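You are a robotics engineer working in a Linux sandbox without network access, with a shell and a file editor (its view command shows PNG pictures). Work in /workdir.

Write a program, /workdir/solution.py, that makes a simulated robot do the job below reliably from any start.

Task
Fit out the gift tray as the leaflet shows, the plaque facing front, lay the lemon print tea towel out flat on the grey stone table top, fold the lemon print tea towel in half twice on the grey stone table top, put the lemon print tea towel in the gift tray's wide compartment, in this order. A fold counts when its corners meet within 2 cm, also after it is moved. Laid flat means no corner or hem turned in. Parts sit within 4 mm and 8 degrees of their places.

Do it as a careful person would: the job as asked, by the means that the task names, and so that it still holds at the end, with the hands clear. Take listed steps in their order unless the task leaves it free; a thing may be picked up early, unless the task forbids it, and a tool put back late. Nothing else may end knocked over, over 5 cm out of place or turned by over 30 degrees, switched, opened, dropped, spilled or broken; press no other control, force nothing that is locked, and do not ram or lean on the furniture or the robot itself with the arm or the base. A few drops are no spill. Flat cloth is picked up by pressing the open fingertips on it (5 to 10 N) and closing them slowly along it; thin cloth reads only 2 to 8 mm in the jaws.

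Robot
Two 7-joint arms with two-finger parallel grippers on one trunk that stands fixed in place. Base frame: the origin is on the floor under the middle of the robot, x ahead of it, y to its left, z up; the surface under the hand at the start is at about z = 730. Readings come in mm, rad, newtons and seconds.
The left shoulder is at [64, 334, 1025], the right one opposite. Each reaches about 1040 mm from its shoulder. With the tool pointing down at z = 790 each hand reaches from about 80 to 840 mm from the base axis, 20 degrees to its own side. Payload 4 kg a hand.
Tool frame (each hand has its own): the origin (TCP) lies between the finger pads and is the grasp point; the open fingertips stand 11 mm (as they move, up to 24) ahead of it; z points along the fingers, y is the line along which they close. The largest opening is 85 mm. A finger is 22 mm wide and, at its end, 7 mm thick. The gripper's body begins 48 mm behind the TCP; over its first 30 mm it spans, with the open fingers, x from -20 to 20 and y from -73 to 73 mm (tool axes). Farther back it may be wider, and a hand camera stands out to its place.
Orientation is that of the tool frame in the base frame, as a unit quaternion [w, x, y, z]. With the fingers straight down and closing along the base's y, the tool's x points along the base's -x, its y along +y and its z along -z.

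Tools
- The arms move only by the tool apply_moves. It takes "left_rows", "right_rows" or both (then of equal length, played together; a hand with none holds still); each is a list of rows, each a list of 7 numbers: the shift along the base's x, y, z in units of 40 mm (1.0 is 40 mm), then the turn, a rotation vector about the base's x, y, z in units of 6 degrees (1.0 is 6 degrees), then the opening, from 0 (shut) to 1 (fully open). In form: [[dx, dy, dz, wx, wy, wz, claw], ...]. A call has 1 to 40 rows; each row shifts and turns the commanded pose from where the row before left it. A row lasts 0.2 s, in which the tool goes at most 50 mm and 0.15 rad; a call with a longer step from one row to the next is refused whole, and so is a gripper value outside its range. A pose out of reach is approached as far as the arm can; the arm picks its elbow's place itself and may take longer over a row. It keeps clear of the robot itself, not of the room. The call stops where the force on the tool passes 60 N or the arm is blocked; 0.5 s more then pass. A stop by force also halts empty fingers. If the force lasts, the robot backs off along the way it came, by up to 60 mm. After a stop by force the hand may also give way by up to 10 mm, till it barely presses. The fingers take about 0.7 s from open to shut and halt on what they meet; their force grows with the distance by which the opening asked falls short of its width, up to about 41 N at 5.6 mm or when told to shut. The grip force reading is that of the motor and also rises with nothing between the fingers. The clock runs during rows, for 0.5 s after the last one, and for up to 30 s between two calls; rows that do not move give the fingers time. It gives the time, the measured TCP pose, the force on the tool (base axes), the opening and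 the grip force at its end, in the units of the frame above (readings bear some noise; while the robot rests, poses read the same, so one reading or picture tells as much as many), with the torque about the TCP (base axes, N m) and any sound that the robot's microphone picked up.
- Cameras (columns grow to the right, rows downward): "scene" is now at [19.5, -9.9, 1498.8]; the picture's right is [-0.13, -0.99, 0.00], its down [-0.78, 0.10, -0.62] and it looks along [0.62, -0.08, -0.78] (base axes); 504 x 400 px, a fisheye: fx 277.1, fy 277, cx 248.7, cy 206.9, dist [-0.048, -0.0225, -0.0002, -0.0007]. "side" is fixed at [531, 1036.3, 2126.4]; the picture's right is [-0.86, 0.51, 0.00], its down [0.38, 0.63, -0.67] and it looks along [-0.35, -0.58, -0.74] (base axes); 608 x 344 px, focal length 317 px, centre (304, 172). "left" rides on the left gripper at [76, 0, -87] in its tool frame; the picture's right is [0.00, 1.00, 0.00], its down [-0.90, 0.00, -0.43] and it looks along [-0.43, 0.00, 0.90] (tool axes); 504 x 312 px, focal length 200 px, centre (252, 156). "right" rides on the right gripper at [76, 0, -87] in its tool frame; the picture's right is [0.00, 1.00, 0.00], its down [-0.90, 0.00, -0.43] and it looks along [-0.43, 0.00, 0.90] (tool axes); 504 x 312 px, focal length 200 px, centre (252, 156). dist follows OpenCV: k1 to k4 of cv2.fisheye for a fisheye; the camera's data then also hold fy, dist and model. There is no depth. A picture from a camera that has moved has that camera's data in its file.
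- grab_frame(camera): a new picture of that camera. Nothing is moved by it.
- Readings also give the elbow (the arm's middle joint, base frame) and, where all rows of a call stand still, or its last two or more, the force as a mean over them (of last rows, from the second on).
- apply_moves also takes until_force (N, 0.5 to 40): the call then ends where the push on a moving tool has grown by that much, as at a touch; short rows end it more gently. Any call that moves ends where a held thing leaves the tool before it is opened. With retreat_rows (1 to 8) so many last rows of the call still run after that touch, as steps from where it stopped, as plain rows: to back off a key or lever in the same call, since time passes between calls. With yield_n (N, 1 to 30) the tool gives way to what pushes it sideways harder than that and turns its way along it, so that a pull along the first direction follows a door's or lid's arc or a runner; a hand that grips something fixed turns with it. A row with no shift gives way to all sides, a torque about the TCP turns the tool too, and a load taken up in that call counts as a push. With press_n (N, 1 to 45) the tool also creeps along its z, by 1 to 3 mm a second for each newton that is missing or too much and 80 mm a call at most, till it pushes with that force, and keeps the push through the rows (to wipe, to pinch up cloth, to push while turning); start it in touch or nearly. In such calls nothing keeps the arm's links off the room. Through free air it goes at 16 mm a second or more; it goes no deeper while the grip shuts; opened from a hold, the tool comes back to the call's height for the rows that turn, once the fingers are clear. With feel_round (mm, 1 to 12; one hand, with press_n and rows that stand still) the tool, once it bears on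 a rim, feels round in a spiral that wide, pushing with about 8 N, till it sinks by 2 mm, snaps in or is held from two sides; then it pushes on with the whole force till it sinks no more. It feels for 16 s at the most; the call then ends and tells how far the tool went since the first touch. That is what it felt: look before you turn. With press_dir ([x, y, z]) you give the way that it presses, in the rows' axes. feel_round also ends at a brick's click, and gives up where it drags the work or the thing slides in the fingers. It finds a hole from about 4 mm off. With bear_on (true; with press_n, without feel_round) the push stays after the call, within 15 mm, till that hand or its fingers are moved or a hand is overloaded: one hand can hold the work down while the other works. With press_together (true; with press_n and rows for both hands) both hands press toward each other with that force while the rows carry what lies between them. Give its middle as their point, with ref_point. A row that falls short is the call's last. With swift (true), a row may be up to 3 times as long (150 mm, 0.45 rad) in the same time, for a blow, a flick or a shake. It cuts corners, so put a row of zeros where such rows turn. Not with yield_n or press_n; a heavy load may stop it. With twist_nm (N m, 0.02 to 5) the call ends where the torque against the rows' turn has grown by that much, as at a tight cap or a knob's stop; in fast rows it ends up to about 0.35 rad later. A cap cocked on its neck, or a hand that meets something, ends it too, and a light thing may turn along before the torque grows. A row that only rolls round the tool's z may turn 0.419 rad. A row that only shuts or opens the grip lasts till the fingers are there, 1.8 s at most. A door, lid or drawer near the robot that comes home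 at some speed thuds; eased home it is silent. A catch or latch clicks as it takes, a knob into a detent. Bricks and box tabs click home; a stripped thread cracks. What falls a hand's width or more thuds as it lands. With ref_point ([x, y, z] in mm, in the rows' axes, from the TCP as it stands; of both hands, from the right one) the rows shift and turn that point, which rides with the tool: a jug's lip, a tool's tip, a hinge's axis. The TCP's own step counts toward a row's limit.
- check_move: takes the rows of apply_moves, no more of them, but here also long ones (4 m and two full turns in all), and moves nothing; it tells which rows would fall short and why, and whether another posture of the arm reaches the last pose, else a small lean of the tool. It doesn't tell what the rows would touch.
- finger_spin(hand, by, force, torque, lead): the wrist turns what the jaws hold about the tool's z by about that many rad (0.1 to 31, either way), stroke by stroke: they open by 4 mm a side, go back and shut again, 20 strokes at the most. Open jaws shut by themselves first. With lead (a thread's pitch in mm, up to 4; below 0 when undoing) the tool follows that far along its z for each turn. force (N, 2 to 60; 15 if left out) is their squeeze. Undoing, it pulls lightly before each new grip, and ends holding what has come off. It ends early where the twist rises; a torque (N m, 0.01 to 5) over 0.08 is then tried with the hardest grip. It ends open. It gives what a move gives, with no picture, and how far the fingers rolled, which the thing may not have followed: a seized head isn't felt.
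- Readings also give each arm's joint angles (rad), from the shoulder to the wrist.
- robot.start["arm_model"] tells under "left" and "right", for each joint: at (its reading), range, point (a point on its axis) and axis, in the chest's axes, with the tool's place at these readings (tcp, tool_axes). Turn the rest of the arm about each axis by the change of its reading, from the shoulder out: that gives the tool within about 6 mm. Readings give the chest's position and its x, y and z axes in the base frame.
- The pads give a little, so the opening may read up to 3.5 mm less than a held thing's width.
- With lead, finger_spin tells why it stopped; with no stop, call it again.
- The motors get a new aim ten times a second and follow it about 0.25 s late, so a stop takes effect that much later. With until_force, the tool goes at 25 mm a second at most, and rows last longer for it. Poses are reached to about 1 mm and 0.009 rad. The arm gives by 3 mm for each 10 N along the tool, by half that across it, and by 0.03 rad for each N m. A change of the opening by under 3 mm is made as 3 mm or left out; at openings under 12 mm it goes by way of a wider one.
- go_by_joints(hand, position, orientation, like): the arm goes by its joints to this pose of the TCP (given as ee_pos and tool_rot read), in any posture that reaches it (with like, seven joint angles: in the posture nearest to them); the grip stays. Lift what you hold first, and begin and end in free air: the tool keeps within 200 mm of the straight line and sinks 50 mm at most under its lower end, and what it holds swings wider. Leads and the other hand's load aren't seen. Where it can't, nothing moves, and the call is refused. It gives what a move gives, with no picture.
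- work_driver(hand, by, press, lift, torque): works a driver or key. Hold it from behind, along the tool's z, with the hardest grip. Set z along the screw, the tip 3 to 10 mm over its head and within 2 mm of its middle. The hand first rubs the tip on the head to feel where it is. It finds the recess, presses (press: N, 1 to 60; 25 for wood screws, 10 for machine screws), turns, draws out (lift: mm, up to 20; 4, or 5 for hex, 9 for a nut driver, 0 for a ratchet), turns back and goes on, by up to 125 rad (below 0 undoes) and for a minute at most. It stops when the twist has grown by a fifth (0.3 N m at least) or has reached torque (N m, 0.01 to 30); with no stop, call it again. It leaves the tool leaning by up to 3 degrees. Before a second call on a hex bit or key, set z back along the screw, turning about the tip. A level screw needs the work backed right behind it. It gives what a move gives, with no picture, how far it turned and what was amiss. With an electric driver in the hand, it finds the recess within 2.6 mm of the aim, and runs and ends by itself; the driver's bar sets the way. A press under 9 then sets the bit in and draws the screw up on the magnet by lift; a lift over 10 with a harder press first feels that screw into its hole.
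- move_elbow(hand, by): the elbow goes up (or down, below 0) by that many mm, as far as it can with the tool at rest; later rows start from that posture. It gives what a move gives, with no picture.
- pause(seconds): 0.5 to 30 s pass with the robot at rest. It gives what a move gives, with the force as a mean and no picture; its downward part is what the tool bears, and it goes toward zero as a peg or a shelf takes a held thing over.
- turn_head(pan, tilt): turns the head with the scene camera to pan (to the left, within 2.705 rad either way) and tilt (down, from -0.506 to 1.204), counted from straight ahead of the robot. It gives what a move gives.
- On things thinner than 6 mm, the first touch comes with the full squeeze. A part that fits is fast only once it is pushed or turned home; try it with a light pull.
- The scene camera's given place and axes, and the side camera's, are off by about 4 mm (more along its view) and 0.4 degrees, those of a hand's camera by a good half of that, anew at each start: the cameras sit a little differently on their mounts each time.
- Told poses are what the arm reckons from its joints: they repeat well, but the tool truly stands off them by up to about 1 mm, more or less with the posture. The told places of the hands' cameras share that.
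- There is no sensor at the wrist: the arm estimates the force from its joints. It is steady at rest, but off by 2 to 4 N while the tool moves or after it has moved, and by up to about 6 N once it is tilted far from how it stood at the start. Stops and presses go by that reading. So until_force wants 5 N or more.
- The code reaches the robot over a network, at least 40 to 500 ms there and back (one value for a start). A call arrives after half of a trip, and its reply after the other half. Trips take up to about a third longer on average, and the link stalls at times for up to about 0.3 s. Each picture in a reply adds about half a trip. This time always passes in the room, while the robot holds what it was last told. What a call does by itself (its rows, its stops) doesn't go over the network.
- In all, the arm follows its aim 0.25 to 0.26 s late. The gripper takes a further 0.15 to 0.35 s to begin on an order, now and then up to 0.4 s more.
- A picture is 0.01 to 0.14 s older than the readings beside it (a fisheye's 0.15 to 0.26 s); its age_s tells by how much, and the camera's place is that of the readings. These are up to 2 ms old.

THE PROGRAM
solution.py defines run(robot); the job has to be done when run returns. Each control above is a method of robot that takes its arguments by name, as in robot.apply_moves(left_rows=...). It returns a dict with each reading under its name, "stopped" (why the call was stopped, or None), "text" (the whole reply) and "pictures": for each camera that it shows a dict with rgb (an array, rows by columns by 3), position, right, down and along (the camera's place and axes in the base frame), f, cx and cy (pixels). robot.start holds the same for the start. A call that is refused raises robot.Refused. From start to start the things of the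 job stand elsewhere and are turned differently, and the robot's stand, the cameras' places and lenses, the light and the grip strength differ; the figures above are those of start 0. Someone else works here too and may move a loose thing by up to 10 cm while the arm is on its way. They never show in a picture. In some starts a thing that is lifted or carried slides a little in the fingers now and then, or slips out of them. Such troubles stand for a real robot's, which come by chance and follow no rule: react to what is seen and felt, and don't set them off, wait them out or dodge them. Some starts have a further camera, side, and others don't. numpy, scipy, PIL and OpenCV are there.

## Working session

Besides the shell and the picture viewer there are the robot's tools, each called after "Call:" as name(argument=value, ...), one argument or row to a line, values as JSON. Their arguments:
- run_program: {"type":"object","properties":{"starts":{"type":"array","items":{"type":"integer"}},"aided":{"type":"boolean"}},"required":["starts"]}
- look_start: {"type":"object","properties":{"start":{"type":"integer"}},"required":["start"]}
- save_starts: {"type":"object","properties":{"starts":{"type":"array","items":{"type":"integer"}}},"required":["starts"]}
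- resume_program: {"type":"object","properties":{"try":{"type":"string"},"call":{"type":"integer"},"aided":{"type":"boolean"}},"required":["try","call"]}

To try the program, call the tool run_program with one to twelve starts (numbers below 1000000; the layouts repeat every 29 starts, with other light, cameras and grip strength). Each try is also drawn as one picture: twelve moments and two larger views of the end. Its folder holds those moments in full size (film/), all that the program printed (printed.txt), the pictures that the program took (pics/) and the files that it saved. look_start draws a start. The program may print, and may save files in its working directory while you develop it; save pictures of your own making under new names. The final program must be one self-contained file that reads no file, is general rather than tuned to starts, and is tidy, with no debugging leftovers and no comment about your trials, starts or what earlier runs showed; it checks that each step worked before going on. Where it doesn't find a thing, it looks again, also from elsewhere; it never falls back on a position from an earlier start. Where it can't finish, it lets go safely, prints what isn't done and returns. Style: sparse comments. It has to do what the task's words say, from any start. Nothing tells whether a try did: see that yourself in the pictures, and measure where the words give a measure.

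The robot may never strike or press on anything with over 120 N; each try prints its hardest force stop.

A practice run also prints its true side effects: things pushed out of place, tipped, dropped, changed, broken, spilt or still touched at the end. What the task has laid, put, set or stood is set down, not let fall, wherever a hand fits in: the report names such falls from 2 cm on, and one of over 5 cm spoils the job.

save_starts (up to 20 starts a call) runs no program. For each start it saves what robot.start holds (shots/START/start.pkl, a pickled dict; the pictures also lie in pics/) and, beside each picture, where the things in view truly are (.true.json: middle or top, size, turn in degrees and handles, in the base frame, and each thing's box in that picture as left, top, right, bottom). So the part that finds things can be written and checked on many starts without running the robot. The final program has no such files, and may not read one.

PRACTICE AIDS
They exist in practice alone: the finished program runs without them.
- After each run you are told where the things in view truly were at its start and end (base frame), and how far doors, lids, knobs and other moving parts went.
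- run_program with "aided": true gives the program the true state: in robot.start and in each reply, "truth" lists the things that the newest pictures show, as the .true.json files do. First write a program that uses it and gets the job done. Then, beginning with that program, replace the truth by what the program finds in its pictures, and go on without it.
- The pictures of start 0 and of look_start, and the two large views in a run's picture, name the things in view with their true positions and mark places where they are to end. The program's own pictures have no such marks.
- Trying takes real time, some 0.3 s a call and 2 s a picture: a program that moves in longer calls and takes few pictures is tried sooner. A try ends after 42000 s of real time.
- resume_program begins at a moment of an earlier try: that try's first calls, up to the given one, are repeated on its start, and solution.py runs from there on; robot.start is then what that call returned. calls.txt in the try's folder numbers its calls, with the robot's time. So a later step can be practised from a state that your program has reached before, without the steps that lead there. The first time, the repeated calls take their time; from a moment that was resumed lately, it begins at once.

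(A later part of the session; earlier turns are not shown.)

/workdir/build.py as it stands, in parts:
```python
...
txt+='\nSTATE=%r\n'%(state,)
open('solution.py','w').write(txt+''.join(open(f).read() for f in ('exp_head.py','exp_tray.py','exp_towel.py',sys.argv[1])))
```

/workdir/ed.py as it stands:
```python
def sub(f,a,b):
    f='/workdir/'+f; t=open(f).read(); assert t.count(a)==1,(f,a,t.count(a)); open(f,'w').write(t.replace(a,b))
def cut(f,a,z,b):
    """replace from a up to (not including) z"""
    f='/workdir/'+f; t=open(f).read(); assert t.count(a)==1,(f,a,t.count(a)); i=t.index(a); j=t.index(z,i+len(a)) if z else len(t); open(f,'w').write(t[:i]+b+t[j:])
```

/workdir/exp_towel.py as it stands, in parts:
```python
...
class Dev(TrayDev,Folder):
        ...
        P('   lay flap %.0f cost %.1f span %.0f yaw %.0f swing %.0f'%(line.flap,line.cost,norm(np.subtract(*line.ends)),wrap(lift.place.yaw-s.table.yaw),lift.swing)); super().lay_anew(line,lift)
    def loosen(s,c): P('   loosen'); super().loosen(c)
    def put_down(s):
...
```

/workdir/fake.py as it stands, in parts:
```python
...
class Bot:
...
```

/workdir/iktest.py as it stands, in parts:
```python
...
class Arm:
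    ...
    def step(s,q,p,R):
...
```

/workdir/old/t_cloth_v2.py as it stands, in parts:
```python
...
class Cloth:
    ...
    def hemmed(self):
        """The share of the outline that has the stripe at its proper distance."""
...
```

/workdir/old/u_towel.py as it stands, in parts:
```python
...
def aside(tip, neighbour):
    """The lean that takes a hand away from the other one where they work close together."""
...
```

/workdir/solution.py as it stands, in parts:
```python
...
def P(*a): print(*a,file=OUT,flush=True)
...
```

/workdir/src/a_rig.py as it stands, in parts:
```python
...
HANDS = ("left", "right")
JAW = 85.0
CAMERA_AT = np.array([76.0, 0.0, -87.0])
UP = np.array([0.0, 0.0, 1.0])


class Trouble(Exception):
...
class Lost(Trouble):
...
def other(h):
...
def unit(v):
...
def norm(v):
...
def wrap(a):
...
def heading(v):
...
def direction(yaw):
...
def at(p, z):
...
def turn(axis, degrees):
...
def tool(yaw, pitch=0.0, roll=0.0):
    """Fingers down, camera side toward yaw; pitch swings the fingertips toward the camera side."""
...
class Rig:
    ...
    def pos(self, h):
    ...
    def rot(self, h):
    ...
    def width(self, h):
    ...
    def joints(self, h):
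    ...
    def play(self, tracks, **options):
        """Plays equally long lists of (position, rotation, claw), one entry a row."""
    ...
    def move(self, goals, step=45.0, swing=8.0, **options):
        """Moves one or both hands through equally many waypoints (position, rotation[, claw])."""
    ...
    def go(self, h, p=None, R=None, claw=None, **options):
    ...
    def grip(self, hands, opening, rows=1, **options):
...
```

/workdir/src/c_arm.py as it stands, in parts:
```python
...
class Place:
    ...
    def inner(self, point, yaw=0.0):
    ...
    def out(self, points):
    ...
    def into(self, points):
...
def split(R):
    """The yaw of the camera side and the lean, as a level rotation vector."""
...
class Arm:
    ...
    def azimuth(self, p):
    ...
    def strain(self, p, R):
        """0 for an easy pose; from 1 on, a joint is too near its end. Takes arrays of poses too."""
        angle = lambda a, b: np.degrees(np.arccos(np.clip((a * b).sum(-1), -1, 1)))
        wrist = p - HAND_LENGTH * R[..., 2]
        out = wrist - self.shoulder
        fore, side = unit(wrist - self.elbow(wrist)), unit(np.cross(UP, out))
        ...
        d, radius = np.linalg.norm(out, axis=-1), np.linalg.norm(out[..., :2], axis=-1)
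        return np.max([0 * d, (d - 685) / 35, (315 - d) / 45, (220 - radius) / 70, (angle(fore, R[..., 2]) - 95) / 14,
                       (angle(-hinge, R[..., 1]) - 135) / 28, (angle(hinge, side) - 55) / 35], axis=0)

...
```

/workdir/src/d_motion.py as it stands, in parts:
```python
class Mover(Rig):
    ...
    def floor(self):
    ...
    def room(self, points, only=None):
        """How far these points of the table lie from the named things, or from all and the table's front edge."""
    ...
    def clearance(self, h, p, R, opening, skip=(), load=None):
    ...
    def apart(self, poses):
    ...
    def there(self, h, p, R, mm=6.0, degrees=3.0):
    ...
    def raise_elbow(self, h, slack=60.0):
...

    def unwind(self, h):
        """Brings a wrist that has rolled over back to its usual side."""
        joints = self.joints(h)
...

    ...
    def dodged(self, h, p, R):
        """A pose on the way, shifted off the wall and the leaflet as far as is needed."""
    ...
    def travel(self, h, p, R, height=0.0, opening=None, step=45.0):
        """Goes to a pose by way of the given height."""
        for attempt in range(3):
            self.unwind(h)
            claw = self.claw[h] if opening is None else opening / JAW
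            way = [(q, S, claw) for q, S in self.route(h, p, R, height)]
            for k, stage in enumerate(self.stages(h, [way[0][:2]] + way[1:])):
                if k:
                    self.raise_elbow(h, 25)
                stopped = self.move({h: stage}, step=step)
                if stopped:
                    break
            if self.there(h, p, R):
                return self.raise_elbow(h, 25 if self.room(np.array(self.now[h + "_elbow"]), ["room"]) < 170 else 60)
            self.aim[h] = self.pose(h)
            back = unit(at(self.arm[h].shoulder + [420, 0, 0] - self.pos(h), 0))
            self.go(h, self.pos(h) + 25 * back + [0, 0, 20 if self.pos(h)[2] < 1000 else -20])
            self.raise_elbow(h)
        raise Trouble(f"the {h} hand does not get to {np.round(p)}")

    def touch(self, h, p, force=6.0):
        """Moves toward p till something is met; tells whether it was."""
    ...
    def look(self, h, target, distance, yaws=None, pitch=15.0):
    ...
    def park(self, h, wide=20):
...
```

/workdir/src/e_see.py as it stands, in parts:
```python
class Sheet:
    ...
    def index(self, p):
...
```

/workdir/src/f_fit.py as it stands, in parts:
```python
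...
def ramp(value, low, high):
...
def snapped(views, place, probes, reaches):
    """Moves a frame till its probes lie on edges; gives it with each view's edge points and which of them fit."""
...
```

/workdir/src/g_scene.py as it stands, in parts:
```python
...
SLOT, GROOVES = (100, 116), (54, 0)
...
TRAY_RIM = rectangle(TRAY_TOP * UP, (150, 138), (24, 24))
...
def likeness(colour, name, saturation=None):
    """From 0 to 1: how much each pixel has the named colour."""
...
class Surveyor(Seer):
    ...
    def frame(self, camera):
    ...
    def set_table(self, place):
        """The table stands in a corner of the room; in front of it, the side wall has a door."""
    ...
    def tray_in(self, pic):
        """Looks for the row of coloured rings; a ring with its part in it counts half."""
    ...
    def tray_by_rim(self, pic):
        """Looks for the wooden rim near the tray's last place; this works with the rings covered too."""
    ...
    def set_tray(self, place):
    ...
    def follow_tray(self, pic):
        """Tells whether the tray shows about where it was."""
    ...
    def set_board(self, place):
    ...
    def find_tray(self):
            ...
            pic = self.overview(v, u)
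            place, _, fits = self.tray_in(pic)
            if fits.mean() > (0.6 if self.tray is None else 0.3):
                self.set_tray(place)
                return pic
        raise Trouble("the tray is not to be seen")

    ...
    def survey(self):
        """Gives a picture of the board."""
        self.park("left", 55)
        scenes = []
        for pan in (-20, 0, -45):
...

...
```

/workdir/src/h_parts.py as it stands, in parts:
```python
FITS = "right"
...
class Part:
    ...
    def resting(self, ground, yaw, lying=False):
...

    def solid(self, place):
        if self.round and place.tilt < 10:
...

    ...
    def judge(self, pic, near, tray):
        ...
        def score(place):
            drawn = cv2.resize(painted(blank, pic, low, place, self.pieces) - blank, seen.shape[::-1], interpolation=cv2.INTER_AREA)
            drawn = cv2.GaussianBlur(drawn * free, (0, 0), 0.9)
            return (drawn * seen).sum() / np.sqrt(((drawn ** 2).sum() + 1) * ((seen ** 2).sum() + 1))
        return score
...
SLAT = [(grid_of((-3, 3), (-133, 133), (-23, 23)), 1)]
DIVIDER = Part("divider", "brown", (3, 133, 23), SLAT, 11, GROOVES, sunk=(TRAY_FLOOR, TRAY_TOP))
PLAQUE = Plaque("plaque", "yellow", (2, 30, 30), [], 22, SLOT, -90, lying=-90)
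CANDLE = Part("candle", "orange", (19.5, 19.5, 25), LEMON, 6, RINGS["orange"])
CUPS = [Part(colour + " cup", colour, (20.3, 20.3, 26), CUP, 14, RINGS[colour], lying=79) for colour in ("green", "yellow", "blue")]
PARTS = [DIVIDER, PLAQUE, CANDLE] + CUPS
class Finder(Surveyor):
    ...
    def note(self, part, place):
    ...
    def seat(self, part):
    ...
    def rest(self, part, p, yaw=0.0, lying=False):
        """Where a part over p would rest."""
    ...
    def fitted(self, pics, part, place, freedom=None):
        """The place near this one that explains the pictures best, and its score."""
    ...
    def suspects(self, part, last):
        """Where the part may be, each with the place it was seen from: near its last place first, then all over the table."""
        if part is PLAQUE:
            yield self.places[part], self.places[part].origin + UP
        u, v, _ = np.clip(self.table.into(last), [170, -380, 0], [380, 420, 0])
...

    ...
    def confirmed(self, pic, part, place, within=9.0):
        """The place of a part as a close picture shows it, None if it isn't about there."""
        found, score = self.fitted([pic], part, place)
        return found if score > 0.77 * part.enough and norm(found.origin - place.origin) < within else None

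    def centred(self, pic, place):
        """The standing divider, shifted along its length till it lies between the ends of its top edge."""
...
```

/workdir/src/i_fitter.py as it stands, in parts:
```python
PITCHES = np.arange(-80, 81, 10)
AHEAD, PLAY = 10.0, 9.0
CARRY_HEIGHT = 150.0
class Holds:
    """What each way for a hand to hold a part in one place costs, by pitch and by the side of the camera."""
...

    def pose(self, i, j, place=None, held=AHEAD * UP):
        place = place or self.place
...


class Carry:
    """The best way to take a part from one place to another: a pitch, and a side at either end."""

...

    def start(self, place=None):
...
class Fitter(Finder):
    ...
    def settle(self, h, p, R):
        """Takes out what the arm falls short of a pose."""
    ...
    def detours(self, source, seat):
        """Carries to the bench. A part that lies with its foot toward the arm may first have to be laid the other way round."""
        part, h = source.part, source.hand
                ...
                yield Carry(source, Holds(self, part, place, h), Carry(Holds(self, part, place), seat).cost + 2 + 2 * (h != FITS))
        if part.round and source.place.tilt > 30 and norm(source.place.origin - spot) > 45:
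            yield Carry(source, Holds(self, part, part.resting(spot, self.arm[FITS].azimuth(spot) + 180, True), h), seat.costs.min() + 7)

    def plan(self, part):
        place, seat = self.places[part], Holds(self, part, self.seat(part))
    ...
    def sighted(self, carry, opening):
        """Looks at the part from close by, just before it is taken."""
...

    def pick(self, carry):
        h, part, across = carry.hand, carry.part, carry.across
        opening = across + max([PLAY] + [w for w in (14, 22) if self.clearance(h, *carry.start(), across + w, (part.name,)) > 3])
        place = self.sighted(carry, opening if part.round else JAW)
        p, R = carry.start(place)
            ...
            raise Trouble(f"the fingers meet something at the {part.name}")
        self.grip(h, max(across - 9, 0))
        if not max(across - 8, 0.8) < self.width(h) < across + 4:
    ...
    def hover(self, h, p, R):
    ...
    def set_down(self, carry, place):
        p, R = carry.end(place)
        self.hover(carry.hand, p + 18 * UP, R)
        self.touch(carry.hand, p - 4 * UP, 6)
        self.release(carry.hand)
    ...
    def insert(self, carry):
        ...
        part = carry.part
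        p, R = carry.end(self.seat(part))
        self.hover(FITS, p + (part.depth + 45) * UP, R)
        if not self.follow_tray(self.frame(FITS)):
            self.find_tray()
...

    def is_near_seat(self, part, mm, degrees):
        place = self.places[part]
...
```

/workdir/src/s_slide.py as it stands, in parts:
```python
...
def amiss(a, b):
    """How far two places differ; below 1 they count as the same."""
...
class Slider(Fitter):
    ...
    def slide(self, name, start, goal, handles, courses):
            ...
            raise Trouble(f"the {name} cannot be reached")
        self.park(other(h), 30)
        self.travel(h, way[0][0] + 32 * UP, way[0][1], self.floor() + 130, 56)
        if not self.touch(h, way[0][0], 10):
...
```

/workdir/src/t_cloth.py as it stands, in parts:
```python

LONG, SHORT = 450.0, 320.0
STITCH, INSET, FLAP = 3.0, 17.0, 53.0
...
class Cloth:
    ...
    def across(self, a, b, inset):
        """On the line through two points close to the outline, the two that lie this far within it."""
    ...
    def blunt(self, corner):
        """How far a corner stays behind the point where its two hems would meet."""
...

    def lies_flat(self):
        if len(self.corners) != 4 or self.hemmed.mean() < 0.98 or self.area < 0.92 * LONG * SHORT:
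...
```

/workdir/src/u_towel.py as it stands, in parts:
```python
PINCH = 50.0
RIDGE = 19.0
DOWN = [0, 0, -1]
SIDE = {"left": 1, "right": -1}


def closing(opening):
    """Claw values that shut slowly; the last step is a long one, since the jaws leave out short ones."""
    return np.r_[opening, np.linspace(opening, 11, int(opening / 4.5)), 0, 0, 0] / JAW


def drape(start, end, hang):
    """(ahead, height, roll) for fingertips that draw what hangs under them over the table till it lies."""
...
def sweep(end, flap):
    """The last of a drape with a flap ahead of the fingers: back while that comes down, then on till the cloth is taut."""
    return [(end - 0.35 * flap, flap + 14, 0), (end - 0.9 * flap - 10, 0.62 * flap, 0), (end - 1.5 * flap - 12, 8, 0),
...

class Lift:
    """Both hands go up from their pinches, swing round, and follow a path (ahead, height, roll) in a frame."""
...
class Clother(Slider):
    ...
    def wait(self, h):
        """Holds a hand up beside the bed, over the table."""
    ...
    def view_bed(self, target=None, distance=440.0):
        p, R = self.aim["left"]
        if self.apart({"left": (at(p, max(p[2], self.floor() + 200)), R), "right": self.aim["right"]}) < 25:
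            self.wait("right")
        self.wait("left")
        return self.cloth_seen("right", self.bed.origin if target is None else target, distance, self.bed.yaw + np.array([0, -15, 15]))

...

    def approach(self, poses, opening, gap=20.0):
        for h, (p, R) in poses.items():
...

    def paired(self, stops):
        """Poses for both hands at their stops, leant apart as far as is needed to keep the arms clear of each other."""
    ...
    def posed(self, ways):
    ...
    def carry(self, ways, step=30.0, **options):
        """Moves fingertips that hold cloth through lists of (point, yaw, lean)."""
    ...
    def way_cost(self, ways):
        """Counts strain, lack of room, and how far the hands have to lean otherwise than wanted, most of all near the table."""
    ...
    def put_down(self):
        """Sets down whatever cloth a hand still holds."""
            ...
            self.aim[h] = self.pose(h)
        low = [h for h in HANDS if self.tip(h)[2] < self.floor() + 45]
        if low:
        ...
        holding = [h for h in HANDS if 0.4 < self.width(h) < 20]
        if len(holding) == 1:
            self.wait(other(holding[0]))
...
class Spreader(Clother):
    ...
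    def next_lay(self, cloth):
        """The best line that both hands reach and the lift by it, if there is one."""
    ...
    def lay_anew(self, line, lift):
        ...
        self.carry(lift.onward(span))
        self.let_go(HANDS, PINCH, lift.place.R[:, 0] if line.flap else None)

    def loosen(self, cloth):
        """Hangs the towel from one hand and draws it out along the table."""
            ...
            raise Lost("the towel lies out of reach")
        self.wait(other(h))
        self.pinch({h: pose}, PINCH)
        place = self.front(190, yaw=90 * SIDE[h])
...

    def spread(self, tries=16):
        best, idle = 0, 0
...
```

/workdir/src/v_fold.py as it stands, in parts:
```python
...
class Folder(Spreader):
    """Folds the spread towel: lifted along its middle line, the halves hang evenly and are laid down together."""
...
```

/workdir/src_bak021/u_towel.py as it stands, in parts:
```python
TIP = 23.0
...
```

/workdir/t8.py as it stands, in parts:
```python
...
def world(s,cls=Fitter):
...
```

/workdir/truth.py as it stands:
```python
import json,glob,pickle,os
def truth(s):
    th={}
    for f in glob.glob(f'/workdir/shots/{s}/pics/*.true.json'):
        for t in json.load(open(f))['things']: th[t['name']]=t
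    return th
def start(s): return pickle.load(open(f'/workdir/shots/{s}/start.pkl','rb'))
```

View /workdir/v/b.png

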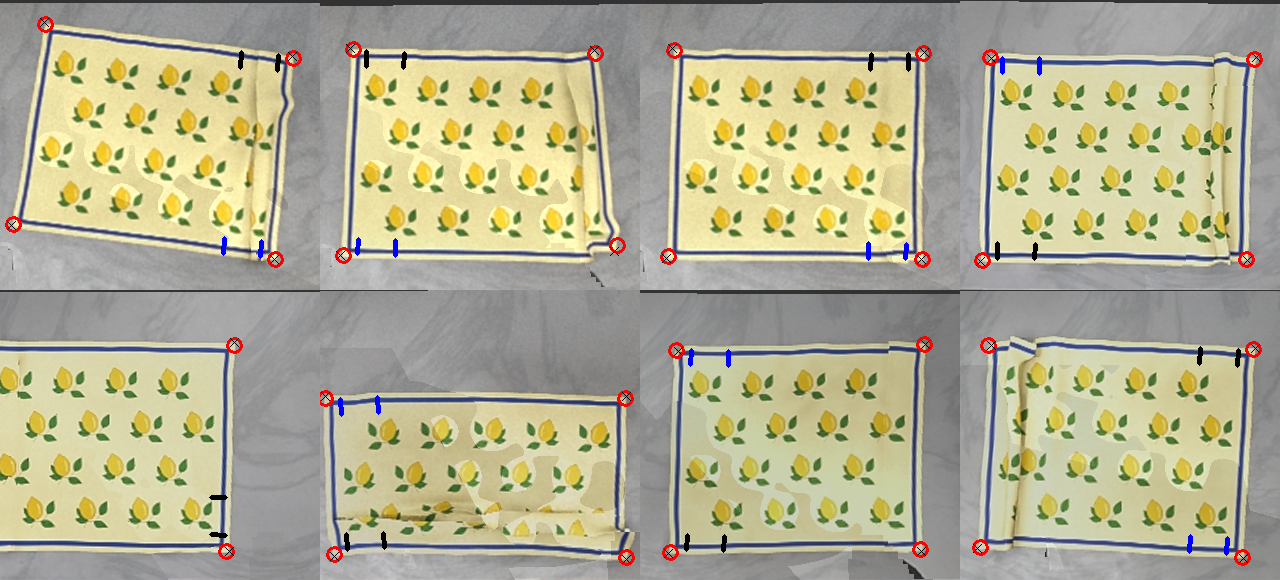

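```bash
cd /workdir && cp -r src src_bak034 && cat > e1.py <<'E'
from ed import *
# arm
sub('src/c_arm.py','''        return np.max([0 * d, (d - 685) / 35, (315 - d) / 45, (220 - radius) / 70, (angle(fore, R[..., 2]) - 95) / 14,
''','''        inward = -SIDE[self.hand] * np.degrees(np.arctan2(out[..., 1], out[..., 0]))
        return np.max([0 * d, (d - 685) / 35, (315 - d) / 45, (220 - radius) / 70, (inward - 68) / 14, (angle(fore, R[..., 2]) - 95) / 14,
''')
sub('src/a_rig.py','JAW = 85.0\n','SIDE = {"left": 1, "right": -1}\nJAW = 85.0\n')
sub('src/a_rig.py','UP = np.array([0.0, 0.0, 1.0])\n','UP = np.array([0.0, 0.0, 1.0])\nDOWN = [0, 0, -1]\n')
sub('src/u_towel.py','DOWN = [0, 0, -1]\nSIDE = {"left": 1, "right": -1}\n','')
sub('src/d_motion.py','''    def unwind(self, h):''','''    def wake(self):
        """Turns both wrists toward the middle of their range and raises the elbows."""
        axes = {h: self.robot.start["arm_model"][h]["axis"][6] for h in HANDS}
        self.move({h: [(None, turn(axes[h], -np.degrees(self.joints(h)[6]) / 2) @ self.rot(h))] for h in HANDS})
        for h in HANDS:
            self.raise_elbow(h)

    def unwind(self, h):''')
sub('src/g_scene.py','''        self.park("left", 55)
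        scenes = []''','''        self.wake()
        self.park("left", 55)
        scenes = []''')
# tray
cut('src/g_scene.py','''            place, _, fits = self.tray_in(pic)
            if fits.mean() > (0.6''','''        raise Trouble("the tray is not''','''            place, _, rings = self.tray_in(pic)
            rim = snapped([(pic, likeness(pic["colour"], "wood"))], place, TRAY_RIM, (8,))[2]
            if rings.mean() > 0.3 and rings.mean() + rim.mean() > 0.8:
                self.set_tray(place)
                return pic
            if self.tray:
                place, _, rim = self.tray_by_rim(pic)
                if rim.mean() > 0.38:
                    self.set_tray(place)
                    self.follow_tray(pic)
                    return pic
''')
# parts
sub('src/h_parts.py','''            drawn = cv2.GaussianBlur(drawn * free, (0, 0), 0.9)
            return (drawn * seen).sum() /''','''            in_view = ramp(abs(drawn * free).sum() / (abs(drawn).sum() + 1), -0.6, 0.7)
            drawn = cv2.GaussianBlur(drawn * free, (0, 0), 0.9)
            return in_view * (drawn * seen).sum() /''')
sub('src/h_parts.py','SLAT, 11, GROOVES','SLAT, 8, GROOVES')
sub('src/h_parts.py','[], 22, SLOT','[], 18, SLOT')
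sub('src/h_parts.py','''        found, score = self.fitted([pic], part, place)
''','''        found, score = self.fitted([pic], part, place)
''')
f='src/i_fitter.py'
cut(f,'''        if part is PLAQUE:
            pic = self.look(h, place.origin, 190''','''    def pick(''','''        if part is DIVIDER:
            yaw = self.arm[h].azimuth(place.origin)
            pic = self.look(h, place.origin, 230, yaw + wrap(2 * (place.yaw - yaw)) / 2 + np.array([0, 180, 20, -20, 40, -40]), 10)
        elif part is PLAQUE and place.tilt < 45:
            pic = self.look(h, place.origin, 190, place.yaw + 180 + np.array([0, 20, -20, 40, -40]), 52)
        elif unit(place.origin - p - R @ (CAMERA_AT - 40 * UP))[2] > -0.35 or part is PLAQUE:
            pic = self.look(h, place.origin, 190)
        else:
            self.travel(h, p - 40 * R[:, 2], R, self.floor() + CARRY_HEIGHT, opening)
            pic = self.frame(h)
        found = self.confirmed(pic, part, place, 20 if part is DIVIDER else 9)
        if found and part.round and place.tilt == 0:
            found = self.confirmed(pic, part, self.rest(part, found.origin, found.yaw))
        if found is None:
            raise Trouble(f"the {part.name} is not where it was")
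        return self.centred(pic, found) if part is DIVIDER else found

''')
cut(f,'''        place = self.sighted(carry, opening if''','''        self.grip(h, max(across - 9''','''        place = self.sighted(carry, opening)
        p, R = carry.start(place)
        way = -UP if part.lies_flat(place) else R[:, 2]
        if not self.there(h, p - 40 * way, R, 15, 20) or not part.round:
            self.travel(h, p - 50 * way, R, self.floor() + CARRY_HEIGHT, opening)
        self.settle(h, p - 34 * way, R)
        if part.lies_flat(place):
            self.touch(h, self.aim[h][0] + 44 * way)
            self.go(h, self.pos(h) + 2.5 * UP)
        elif self.touch(h, self.aim[h][0] + 34 * way, 12):
            raise Trouble(f"the fingers meet something at the {part.name}")
''')
cut(f,'''    def pose(self, i, j, place=None, held''','''class Carry''','''    def pose(self, i, j, place=None, held=None):
        """A plate that lies flat is taken by its edges with the lowest corners of the fingers."""
        place = place or self.place
        R = place.R @ tool(self.sides[j], PITCHES[i])
        if held is None:
            held = [-10 * np.tanh(9 * R[2, 0]), 0, 20] - 4 * R[2] if self.part.lies_flat(place) else AHEAD * UP
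        return place.out(self.part.grip) - R @ held, R


''')
cut(f,'''        if part.round and source.place.tilt > 30''','''    def plan(''','''        place = part.resting(spot, self.arm[FITS].azimuth(spot) + 180 * part.round, True)
        if source.place.tilt > 30 and norm(source.place.out(60 * UP) - place.out(60 * UP)) > 30:
            yield Carry(source, Holds(self, part, place, h), seat.costs.min() + 7)

''')
sub(f,'self.hover(carry.hand, p + 18 * UP, R)\n        self.touch(carry.hand, p - 4 * UP, 6)','self.hover(carry.hand, p + SAG * UP, R)\n        self.touch(carry.hand, p - 6 * UP)')
sub(f,'AHEAD, PLAY = 10.0, 9.0','AHEAD, PLAY, SAG = 10.0, 9.0, 34.0')
cut(f,'''        p, R = carry.end(self.seat(part))
        self.hover(FITS, p + (part.depth + 45) * UP, R)
        if not''','''    def is_near_seat''','''        for attempt in range(3):
            p, R = carry.end(self.seat(part))
            self.hover(FITS, p + (part.depth + 45) * UP, R)
            if self.follow_tray(self.frame(FITS)) or attempt and amiss(self.tray, before) < 0.15:
                break
            before = self.tray
            self.find_tray()
        p, R = carry.end(self.seat(part))
        self.settle(FITS, p + (part.depth + SAG) * UP, R)
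        (mouth, R), claw = self.aim[FITS], self.claw[FITS]
        mouth = mouth - SAG * UP
        stir = [] if part.round else [mouth + 1.6 * direction(50 * k) + (1 - k / 2) * UP for k in range(15)] + [mouth - 7 * UP]
        self.move({FITS: [(q, R) for q in stir + [mouth - (part.depth + 9) * UP]]}, until_force=7)
        if self.pos(FITS)[2] > p[2] + 3:
            feel = {"feel_round": 3} if self.pos(FITS)[2] > p[2] + 7 else {}
            self.play({FITS: [(*self.aim[FITS], claw)] * 5}, press_n=14, press_dir=DOWN, **feel)
        return self.pos(FITS)[2] < p[2] + 3.5 + part.depth / 4

''')
sub(f,'''        for attempt in range(3):
            p, R = carry.end(self.seat(part))
            self.hover(FITS, p + (part.depth + 45) * UP, R)
            if self.follow_tray(self.frame(FITS)) or attempt and amiss(self.tray, before) < 0.15:
                break
            before = self.tray
            self.find_tray()
''','''        for looked_again in (False, True):
            p, R = carry.end(self.seat(part))
            self.hover(FITS, p + (part.depth + 45) * UP, R)
            if self.follow_tray(self.frame(FITS)) or looked_again:
                break
            self.find_tray()
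''')
sub('src/h_parts.py','''    def solid(self, place):''','''    def lies_flat(self, place):
        return not self.round and abs(place.R[2, 0]) > 0.95

    def solid(self, place):''')
# towel
f='src/t_cloth.py'
sub(f,'LONG, SHORT = 450.0, 320.0','LONG, SHORT = 450.0, 318.0')
cut(f,'    def lies_flat(self):',None,'''    def is_open(self):
        return len(self.corners) == 4 and self.hemmed.mean() > 0.9 and self.area > 0.6 * LONG * SHORT

    def gathers(self):
        """For an open towel: by how much its most gathered side is short, and two points between which to pull that out."""
        tips = np.array([corner.tip - self.blunt(corner) * corner.inward for corner in self.corners])
        sides = np.linalg.norm(np.roll(tips, -1, 0) - tips, axis=1)
        short = np.maximum(np.roll([LONG, SHORT] * 2, int(sides[1::2].sum() > sides[::2].sum())) - sides, 1)
        k = short.argmax()
        a, b, c, d = np.roll(tips, -k, 0)
        share = max(short[k - 2] / (short[k] + short[k - 2]), 0.1)
        return short[k], self.across(a + share * (d - a), b + share * (c - b), 10)

    def lies_flat(self, slack=9.0):
        return self.is_open() and self.hemmed.mean() > 0.98 and max(map(self.blunt, self.corners)) < 10 and self.gathers()[0] < slack
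''')
f='src/u_towel.py'
cut(f,'def closing(opening):','def drape','''def closing(opening):
    """Claw values that shut slowly, and at the last in one step."""
    return np.minimum(np.r_[opening, np.linspace(opening, 11, int(opening / 4.5)), 0, 0, 0], opening) / JAW


''')
cut(f,'''    """The last of a drape with a flap''','class Lift','''    """The last of a drape with a flap ahead of the fingers: back while that comes down, then on again."""
    return [(end - 0.35 * flap, flap + 14, 0), (end - 0.9 * flap - 10, 0.62 * flap, 0), (end - 1.5 * flap - 12, 8, 0), (end, 7, 0)]


''')
cut(f,'    def approach(self, poses','    def paired(','''    def aside(self, h, p, R):
        """A pose above this one and off to the hand's own side, clear of the other arm."""
        tip = at(p + TIP * R[:, 2], self.floor() + 110) + [0, 110 * SIDE[h], 0]
        return self.dodged(h, *self.holding(h, tip, split(R)[0]))

    def approach(self, poses, opening, gap=20.0):
        crowded = len(poses) == 2 and self.apart(poses) < 140 and max(norm(self.pos(h) - p) for h, (p, _) in poses.items()) > 70
        for h, (p, R) in poses.items():
            stop = self.aside(h, p, R) if crowded else (p + gap * UP, R)
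            self.travel(h, *stop, self.floor() + 130 * (norm(self.pos(h) - p) > 70), opening)
        if crowded and self.move({h: [(p + z * UP, R) for z in (90, gap)] for h, (p, R) in poses.items()}):
            raise Trouble("the hands do not get to the towel together")

    def withdraw(self):
        if self.apart(self.aim) < 140:
            self.move({h: [self.aside(h, *self.aim[h])] for h in HANDS})

    def stand_on(self, poses, opening):
        self.approach(poses, opening, 28)
        for h, (p, _) in poses.items():
            self.touch(h, p - 14 * UP)

    def pinch(self, poses, opening):
        """Pinches the cloth under these poses; folds that spring out of the closing jaws do not matter."""
        self.stand_on(poses, opening)
        for attempt in range(3):
            with suppress(Slipped):
                return self.play({h: [(at(p, self.aim[h][0][2]), R, claw) for claw in closing(opening)] for h, (p, R) in poses.items()},
                                 press_n=8, press_dir=DOWN)
            opening = min(map(self.width, poses))

    def let_go(self, hands, opening=PINCH, rise=90.0):
        self.grip(hands, opening, rows=2)
        self.move({h: [(self.aim[h][0] + z * UP, None) for z in (15, rise)] for h in hands}, step=25)

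''')
cut(f,'''        p, R = self.aim["left"]
        if self.apart({"left": (at(p, max''','''        self.wait("left")
        return self.cloth_seen''','''        self.withdraw()
''')
cut(f,'''        low = [h for h in HANDS if self.tip(h)[2] < self.floor() + 45]''','''        if len(holding) == 1:''','''        low = [h for h in HANDS if self.tip(h)[2] < self.floor() + 160 and self.room(at(self.tip(h), self.floor())) > 30]
        if low:
            self.move({h: [(self.pos(h) - max(self.tip(h)[2] - self.floor() - 25, 0) * UP, None)] for h in low}, step=25)
            self.let_go(low)
        holding = [h for h in HANDS if 0.4 < self.width(h) < 20]
''')
sub(f,'self.let_go(HANDS, PINCH, lift.place.R[:, 0] if line.flap else None)','''self.let_go(HANDS)

    def smooth(self, slack, ends):
        """Draws a pleat out with the shut fingers of both hands, which slide on the cloth once it is taut."""
        pull, options = unit(ends[0] - ends[1]) * (slack / 2 + 7), []
        for hands, sides in product((HANDS, HANDS[::-1]), product((90, -90), repeat=2)):
            ways = {h: [(at(end + t * sense * pull, self.floor()), heading(pull) + side, np.zeros(3)) for t in (0, 1)]
                    for h, end, sense, side in zip(hands, ends, (1, -1), sides)}
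            twist = sum(abs(wrap(way[0][1] - self.arm[h].azimuth(way[0][0]))) for h, way in ways.items())
            options.append((self.way_cost(ways) + twist / 400, ways))
        cost, ways = min(options, key=lambda option: option[0])
        if cost == np.inf:
            raise Trouble("the hands do not reach the towel together")
        poses = self.posed(ways)
        self.stand_on({h: poses[h][0] for h in HANDS[::-1]}, 0)
        self.move({h: [self.aim[h], (self.aim[h][0] + b[0] - a[0], b[1])] for h, (a, b) in poses.items()}, step=6, press_n=6, press_dir=DOWN)
        self.move({h: [(self.aim[h][0] + 70 * UP, None)] for h in HANDS}, step=25)''')
sub(f,'''        self.wait(other(h))
        self.pinch({h: pose}, PINCH)''','''        self.park(other(h), 30)
        self.pinch({h: pose}, PINCH)''')
cut(f,'    def spread(self, tries=16):',None,'''    def spread(self, tries=28):
        best = idle = pulls = 0
        for attempt in range(tries):
            cloth = self.view_bed()
            if cloth.lies_flat(8 + 2 * pulls):
                return cloth
            try:
                if cloth.is_open() and pulls < 4 and cloth.gathers()[0] >= 8 + 2 * pulls:
                    pulls += 1
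                    self.smooth(*cloth.gathers())
                    continue
                share, pulls = cloth.area / (LONG * SHORT), 0
                best, idle = (share, 0) if share > min(best + 0.05, 0.75) else (best, idle + 1)
                lay = idle < 2 + (len(cloth.corners) > 2) and self.next_lay(cloth)
                if lay:
                    self.lay_anew(*lay)
                else:
                    best = 0
                    self.loosen(cloth)
            except Lost:
                raise
            except Trouble:
                self.put_down()
        raise Lost("the towel does not come to lie flat")
''')
E
python3 e1.py && python3 t8.py | cut -c1-100
```

```text
0 . . . 2.7@-40>0.0@0 . .
1 . 3.1@40>0.0@0 . . . .
2 . . . . 3.1@50>0.0@0 .
3 . . . . . .
4 . . . . . .
5 . . . . . .
6 . 2.2@20>0.0@0 . . . .
7 . . . 2.4@30>0.0@0 2.4@-30>0.0@0 .
8 . 2.9@-30>0.0@0 . . . .
9 . 6.1@-20W . 3.3@-50>0.0@0 . .
10 . 6.2@30W . . L4.4@30>0.0@0 .
11 . . . . . .
12 . . 4.4@50>0.0@-10 . . .
13 . 2.8@-40>0.0@0 . . . .
14 . . . . . .
15 . . . 2.7@-40>0.0@0 3.4@-50>0.0@0 .
16 . . . . . .
17 . . . . 2.4@-30>0.0@0 .
18 . 2.2@20>0.0@0 3.0@-50>0.0@0 . . L4.4@30>0.0@0
19 . . . 5.2@-40>0.0@-10 . .
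20 . . . . . .
21 . . . 10.1@-70ly>NON . .
22 . . . . . .
23 . 2.4@30>0.0@-10 . . . .
24 . . . . 3.0@-30>0.0@0 2.5@-30>0.0@0
25 . . . . 3.2@-50>0.0@-10 .
26 . . . . . .
27 . 2.2@20>0.0@0 . . L4.5@30>0.0@0 .
28 . 2.4@-30>0.0@0 . L9.8@-80ly>2.4@-30>0.0@0 . .
```

```bash
cd /workdir && cat > t29.py <<'E'
from t8 import *
g=world(21)
for p in PARTS[:3]: g.note(p,g.seat(p))
p=CUPS[0]; pl=g.places[p]; print(g.table.into(pl.origin).round(),pl.origin,pl.yaw,heading(pl.R[:,2]),g.table.into(g.tray.origin).round(),g.tray.yaw)
for h in HANDS:
    H=Holds(g,p,pl,h); print(h,[(int(PITCHES[i]),int(H.sides[j]),round(H.costs[i,j],1)) for i,j in zip(*np.nonzero(np.isfinite(H.costs)))][:40])
c,f=g.plan(p); print(c.hand,c.cost); g.note(p,c.target.place); pl=c.target.place; print(pl.origin,g.tray.into(pl.origin),heading(pl.R[:,2]))
H=Holds(g,p,pl); print([(int(PITCHES[i]),int(H.sides[j]),round(H.costs[i,j],1)) for i,j in zip(*np.nonzero(np.isfinite(H.costs)))][:40])
for pit in (-70,-60,-50,-40,-30):
    i=list(PITCHES).index(pit); q,R=H.pose(i,0); print(pit,g.arm['right'].strain(q,R).round(2),g.arm['right'].strain(q+80*UP,R).round(2),{n:round(g.clearance('right',q,R,50,set(g.solids)-{n})) for n in g.solids})
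E
python3 t29.py | sed 's/np.float64//g'
```

```text
[ 65. 469.  19.] [292. 419. 749.] -179.0 -179.0 [ 237. -408.    0.] -12.0
left [(-80, 195, (2.4)), (80, 15, (2.4))]
right [(-80, 165, (2.5)), (-70, 165, (1.8)), (70, 345, (1.8)), (80, 345, (2.5))]
right 10.081240828912357
[ 389.96150557 -453.8518856   755.3       ] [-4.40000000e+01 -1.49595144e-14  2.53000000e+01] 159.41103010218762
[(-80, 165, (2.5)), (-80, 180, (1.3)), (-80, 195, (2.5)), (-70, 165, (2.8)), (-70, 180, (1.2)), (-70, 195, (2.8)), (70, 15, (2.8)), (70, 345, (2.8)), (80, 15, (2.9)), (80, 345, (2.9))]
-70 5.93 5.62 {'room': 70, 'tray': -78, 'board': 560, 'leaflet': 286, 'divider': 66, 'plaque': 123, 'candle': 110, 'green cup': -54, 'yellow cup': 679, 'blue cup': 624}
-60 5.94 5.6 {'room': 70, 'tray': -80, 'board': 553, 'leaflet': 285, 'divider': 65, 'plaque': 122, 'candle': 109, 'green cup': -55, 'yellow cup': 675, 'blue cup': 617}
-50 5.95 5.55 {'room': 70, 'tray': -71, 'board': 540, 'leaflet': 284, 'divider': 64, 'plaque': 122, 'candle': 108, 'green cup': -56, 'yellow cup': 673, 'blue cup': 612}
-40 5.96 5.49 {'room': 70, 'tray': -61, 'board': 531, 'leaflet': 283, 'divider': 63, 'plaque': 121, 'candle': 108, 'green cup': -57, 'yellow cup': 672, 'blue cup': 609}
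-30 5.97 5.38 {'room': 70, 'tray': -49, 'board': 526, 'leaflet': 282, 'divider': 62, 'plaque': 120, 'candle': 107, 'green cup': -58, 'yellow cup': 672, 'blue cup': 607}
```

```bash
cd /workdir && cat > e1.py <<'E'
from ed import *
f='src/i_fitter.py'
cut(f,'''        place = part.resting(spot, self.arm[FITS].azimuth(spot) + 180 * part.round, True)''','''    def plan(''','''        for swing in (0, 50, -50, 90, -90) if source.costs[abs(PITCHES) < 55].min() > 4 else ():
            place = part.resting(spot, self.arm[FITS].azimuth(spot) + 180 * part.round + swing, True)
            yield Carry(source, Holds(self, part, place, h), Holds(self, part, place).costs[abs(PITCHES) < 55].min() + 7)

''')
sub(f,"A part that lies with its foot toward the arm may first have to be laid the other way round.","A lying part may first have to be laid another way round.")
E
python3 e1.py; cat > t29.py <<'E'
from t8 import *
def chain(g,p):
    t=''
    for k in range(4):
        try: c,f=g.plan(p)
        except Trouble: t+='NONE'; break
        t+='%s%.1f@%d%s%s>'%('L' if c.hand=='left' else '',c.cost,PITCHES[c.pitch],'W' if c.across==60 else '','ly' if c.target.place.tilt>1 else ''); g.note(p,c.target.place)
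        if f: break
    return t
g=world(21)
for p in PARTS[:3]: g.note(p,g.seat(p))
print(chain(g,CUPS[0])); rng=np.random.default_rng(0)
for s in range(0,29,2):
    g=world(s); g.note(DIVIDER,g.seat(DIVIDER)); out=[]
    for spot in (g.tray.out([rng.uniform(-90,0),rng.uniform(-80,80),0]),g.table.out([rng.uniform(100,350),rng.uniform(-150,150),0])):
        g.note(PLAQUE,g.rest(PLAQUE,spot,rng.uniform(0,360),True)); out.append(chain(g,PLAQUE))
    print(s,*out)
E
python3 t29.py
```

```text
10.2@70ly>3.2@40>0.0@0>
0 9.3@-50W>0.0@0> 14.7@-80Wly>6.7@-40W>0.0@0>
2 6.8@-40W>0.2@-20> L9.5@50W>0.2@-20>
4 14.0@-80Wly>6.8@-40W>0.2@20> 13.3@70Wly>6.8@-40W>0.2@20>
6 7.3@-50W>0.0@0> 6.8@40W>0.0@0>
8 7.0@-40W>0.0@0> L9.1@-50W>0.0@-10>
10 13.0@50W>5.5@-10W> 12.4@40W>5.5@-10W>
12 7.5@50W>0.0@10> 7.1@50W>0.0@10>
14 13.8@70Wly>7.2@-40W>0.0@0> 7.5@50W>0.0@0>
16 6.7@-40W>0.0@0> 13.5@-60Wly>6.7@-40W>0.0@0>
18 12.8@60Wly>6.7@40W>0.0@0> 7.8@-50W>0.0@0>
20 13.1@60Wly>6.9@-40W>0.0@0> 6.7@40W>0.0@0>
22 13.3@-70Wly>6.8@-40W>0.2@-20> 14.0@-80Wly>6.8@-40W>0.2@-20>
24 13.3@-70Wly>6.8@-40W>0.2@-20> 14.0@-80Wly>6.8@-40W>0.2@-20>
26 8.5@-50W>0.2@20> 7.0@40W>0.2@-20>
28 7.9@-50W>0.0@0> L9.0@-40W>0.0@0>
```

```bash
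cd /workdir && python3 - <<'E'
from ed import *
sub('exp_towel.py',"    def loosen(s,c):","    def smooth(s,a,b): P('   smooth %.0f %.0f'%(a,norm(b[0]-b[1]))); super().smooth(a,b)\n    def loosen(s,c):")
E
python3 build.py x7.py && python3 -c "
import ast;ast.parse(open('solution.py').read())"; cat fake.py | head -50; python3 -m pyflakes solution.py 2>/dev/null | head
```

```text
"""kinematic stand-in for the robot, to catch errors before a real try"""
import sys,os,runpy,numpy as np,cv2,time
from scipy.spatial.transform import Rotation
import lib
from truth import truth,start
class Refused(Exception): pass
class Bot:
    Refused=Refused
    def __init__(b,s,shape):
        b.start=dict(start(s)); t=truth(s); b.start['truth']=list(t.values()); b.now={k:v for k,v in b.start.items() if k!='pictures'}; b.t=0; b.shape=shape
        T=t['grey stone table top']; y=T['yaw']-90; b.table=lib.Place(lib.at(T['top'],730)-390*lib.direction(y),y)
        b.arm={h:lib.Arm(h,b.start) for h in lib.HANDS}; b.worst=0
    def pose(b,h):
        w,x,y,z=b.now[h+'_tool_rot']; return np.array(b.now[h+'_ee_pos'],float),Rotation.from_quat([x,y,z,w]).as_matrix()
    def reply(b,**k): b.now['time']=b.t; return dict(b.now,**{'text':'','stopped':None,'pictures':{},**k})
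    def apply_moves(b,**a):
        stop=None
        for h in lib.HANDS:
            rows=a.get(h+'_rows')
            if not rows: continue
            p,R=b.pose(h); assert len(rows)<=40
            for r in rows:
                r=np.array(r); assert np.linalg.norm(r[:3])*40<=50.01 and np.linalg.norm(r[3:6])*6<=8.6,r
                p=p+r[:3]*40; R=Rotation.from_rotvec(np.radians(r[3:6]*6)).as_matrix()@R
                s=b.arm[h].strain(p,R)
                if s>1.25 and b.t>6: print('   strain',h,round(float(s),1),b.table.into(p).round(),round(lib.split(R)[0]),round(np.degrees(lib.norm(lib.split(R)[1]))))
            if 'until_force' in a: p=p+[0,0,14]; stop='touch'
            x,y,z,w=Rotation.from_matrix(R).as_quat(); b.now[h+'_ee_pos']=p.tolist(); b.now[h+'_tool_rot']=[w,x,y,z]
            b.now[h+'_gripper_width']=max(rows[-1][6]*85,2.7); b.now[h+'_elbow']=b.arm[h].elbow(p-310*R[:,2]).tolist(); n=len(rows)
        b.t+=n*.2+.5
        return b.reply(stopped=stop)
    def move_elbow(b,**a): return b.reply()
    def turn_head(b,**a): return b.reply()
    def pause(b,**a): return b.reply()
    def grab_frame(b,camera):
        pic=dict(b.start['pictures'][camera])
        if camera in lib.HANDS:
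            p,R=b.pose(camera); pic.update(position=p+R@lib.CAMERA_AT,right=R[:,1],down=R@lib.unit([-.9,0,-.43]),along=R@lib.unit([-.43,0,.9]))
            q=b.table.into(lib.on_level(pic,lib.pixels(pic),733)); im=np.full(pic['rgb'].shape,160,np.uint8)
            c,half=b.shape(b); d=np.minimum(half[0]-abs(q[...,0]-c[0]),half[1]-abs(q[...,1]-c[1]))
            im[d>0]=(240,235,185); im[abs(d-13)<3]=(60,70,150); im[(d>30)&(np.hypot(q[...,0]%70-35,q[...,1]%70-35)<13)]=(230,210,40); pic['rgb']=cv2.GaussianBlur(im,(0,0),.6)
        return b.reply(pictures={camera:pic})
if __name__=='__main__':
    os.makedirs('/tmp/fk',exist_ok=True); os.chdir('/tmp/fk')
    def shape(b):
        if b.t<40: return (200,0),(90,150)
        if b.t<85: return (240,0),(155,205)
        return (240,0),((160,225) if b.t<135 else (80,225))
    for s in map(int,sys.argv[1:]):
        t=time.time(); b=Bot(s,shape); runpy.run_path('/workdir/solution.py')['run'](b); print('start',s,'sim',round(b.t),'cpu',round(time.time()-t,1))
```

```bash
cd /workdir && cat > t30.py <<'E'
from t8 import *
import fake
def shape(b):
    if b.t<8: return (230,170),(159,190)
    if b.t<35: return (230,170),(120,225)
    return (230,170),(159,225)
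for s in (0,9,17):
    w=world(s); b=fake.Bot(s,shape); g=Folder(b); g.set_table(w.table); b.table=w.table; g.set_tray(w.tray); g.set_board(w.table.inner([625,400,0],-90)); g.solids['leaflet']=w.solids['leaflet']
    g.wake(); g.wait('right'); g.wait('left'); b.t=0; sm=g.smooth
    g.smooth=lambda a,e:(print('smooth',round(a),g.table.into(e).round()[:,:2].tolist(),b.t),sm(a,e),print(g.table.into([g.tip(h) for h in HANDS]).round().tolist(),g.apart(g.aim),b.t))
    g.spread(); print(b.t)
E
python3 t30.py
```

```text
smooth 70 [[231.0, -10.0], [231.0, 349.0]] 5.9
[[231.0, 391.0, 70.0], [231.0, -52.0, 70.0]] 304.660583608605 16.7
smooth 80 [[120.0, 168.0], [340.0, 168.0]] 23.1
[[73.0, 168.0, 70.0], [387.0, 168.0, 70.0]] 18.68547788872516 36.2
46.2
smooth 71 [[233.0, -9.0], [234.0, 350.0]] 5.9
[[234.0, 393.0, 70.0], [233.0, -51.0, 70.0]] 305.20802759882207 16.1
smooth 80 [[340.0, 172.0], [120.0, 172.0]] 20.500000000000004
[[387.0, 172.0, 70.0], [73.0, 173.0, 70.0]] 62.428209716246414 33.6
44.2
smooth 71 [[230.0, -10.0], [230.0, 349.0]] 5.9
[[230.0, 391.0, 70.0], [230.0, -53.0, 70.0]] 305.08481499344214 16.3
smooth 81 [[340.0, 172.0], [120.0, 172.0]] 22.1
[[73.0, 172.0, 70.0], [387.0, 172.0, 70.0]] 71.05118509956128 35.6
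46.0
```

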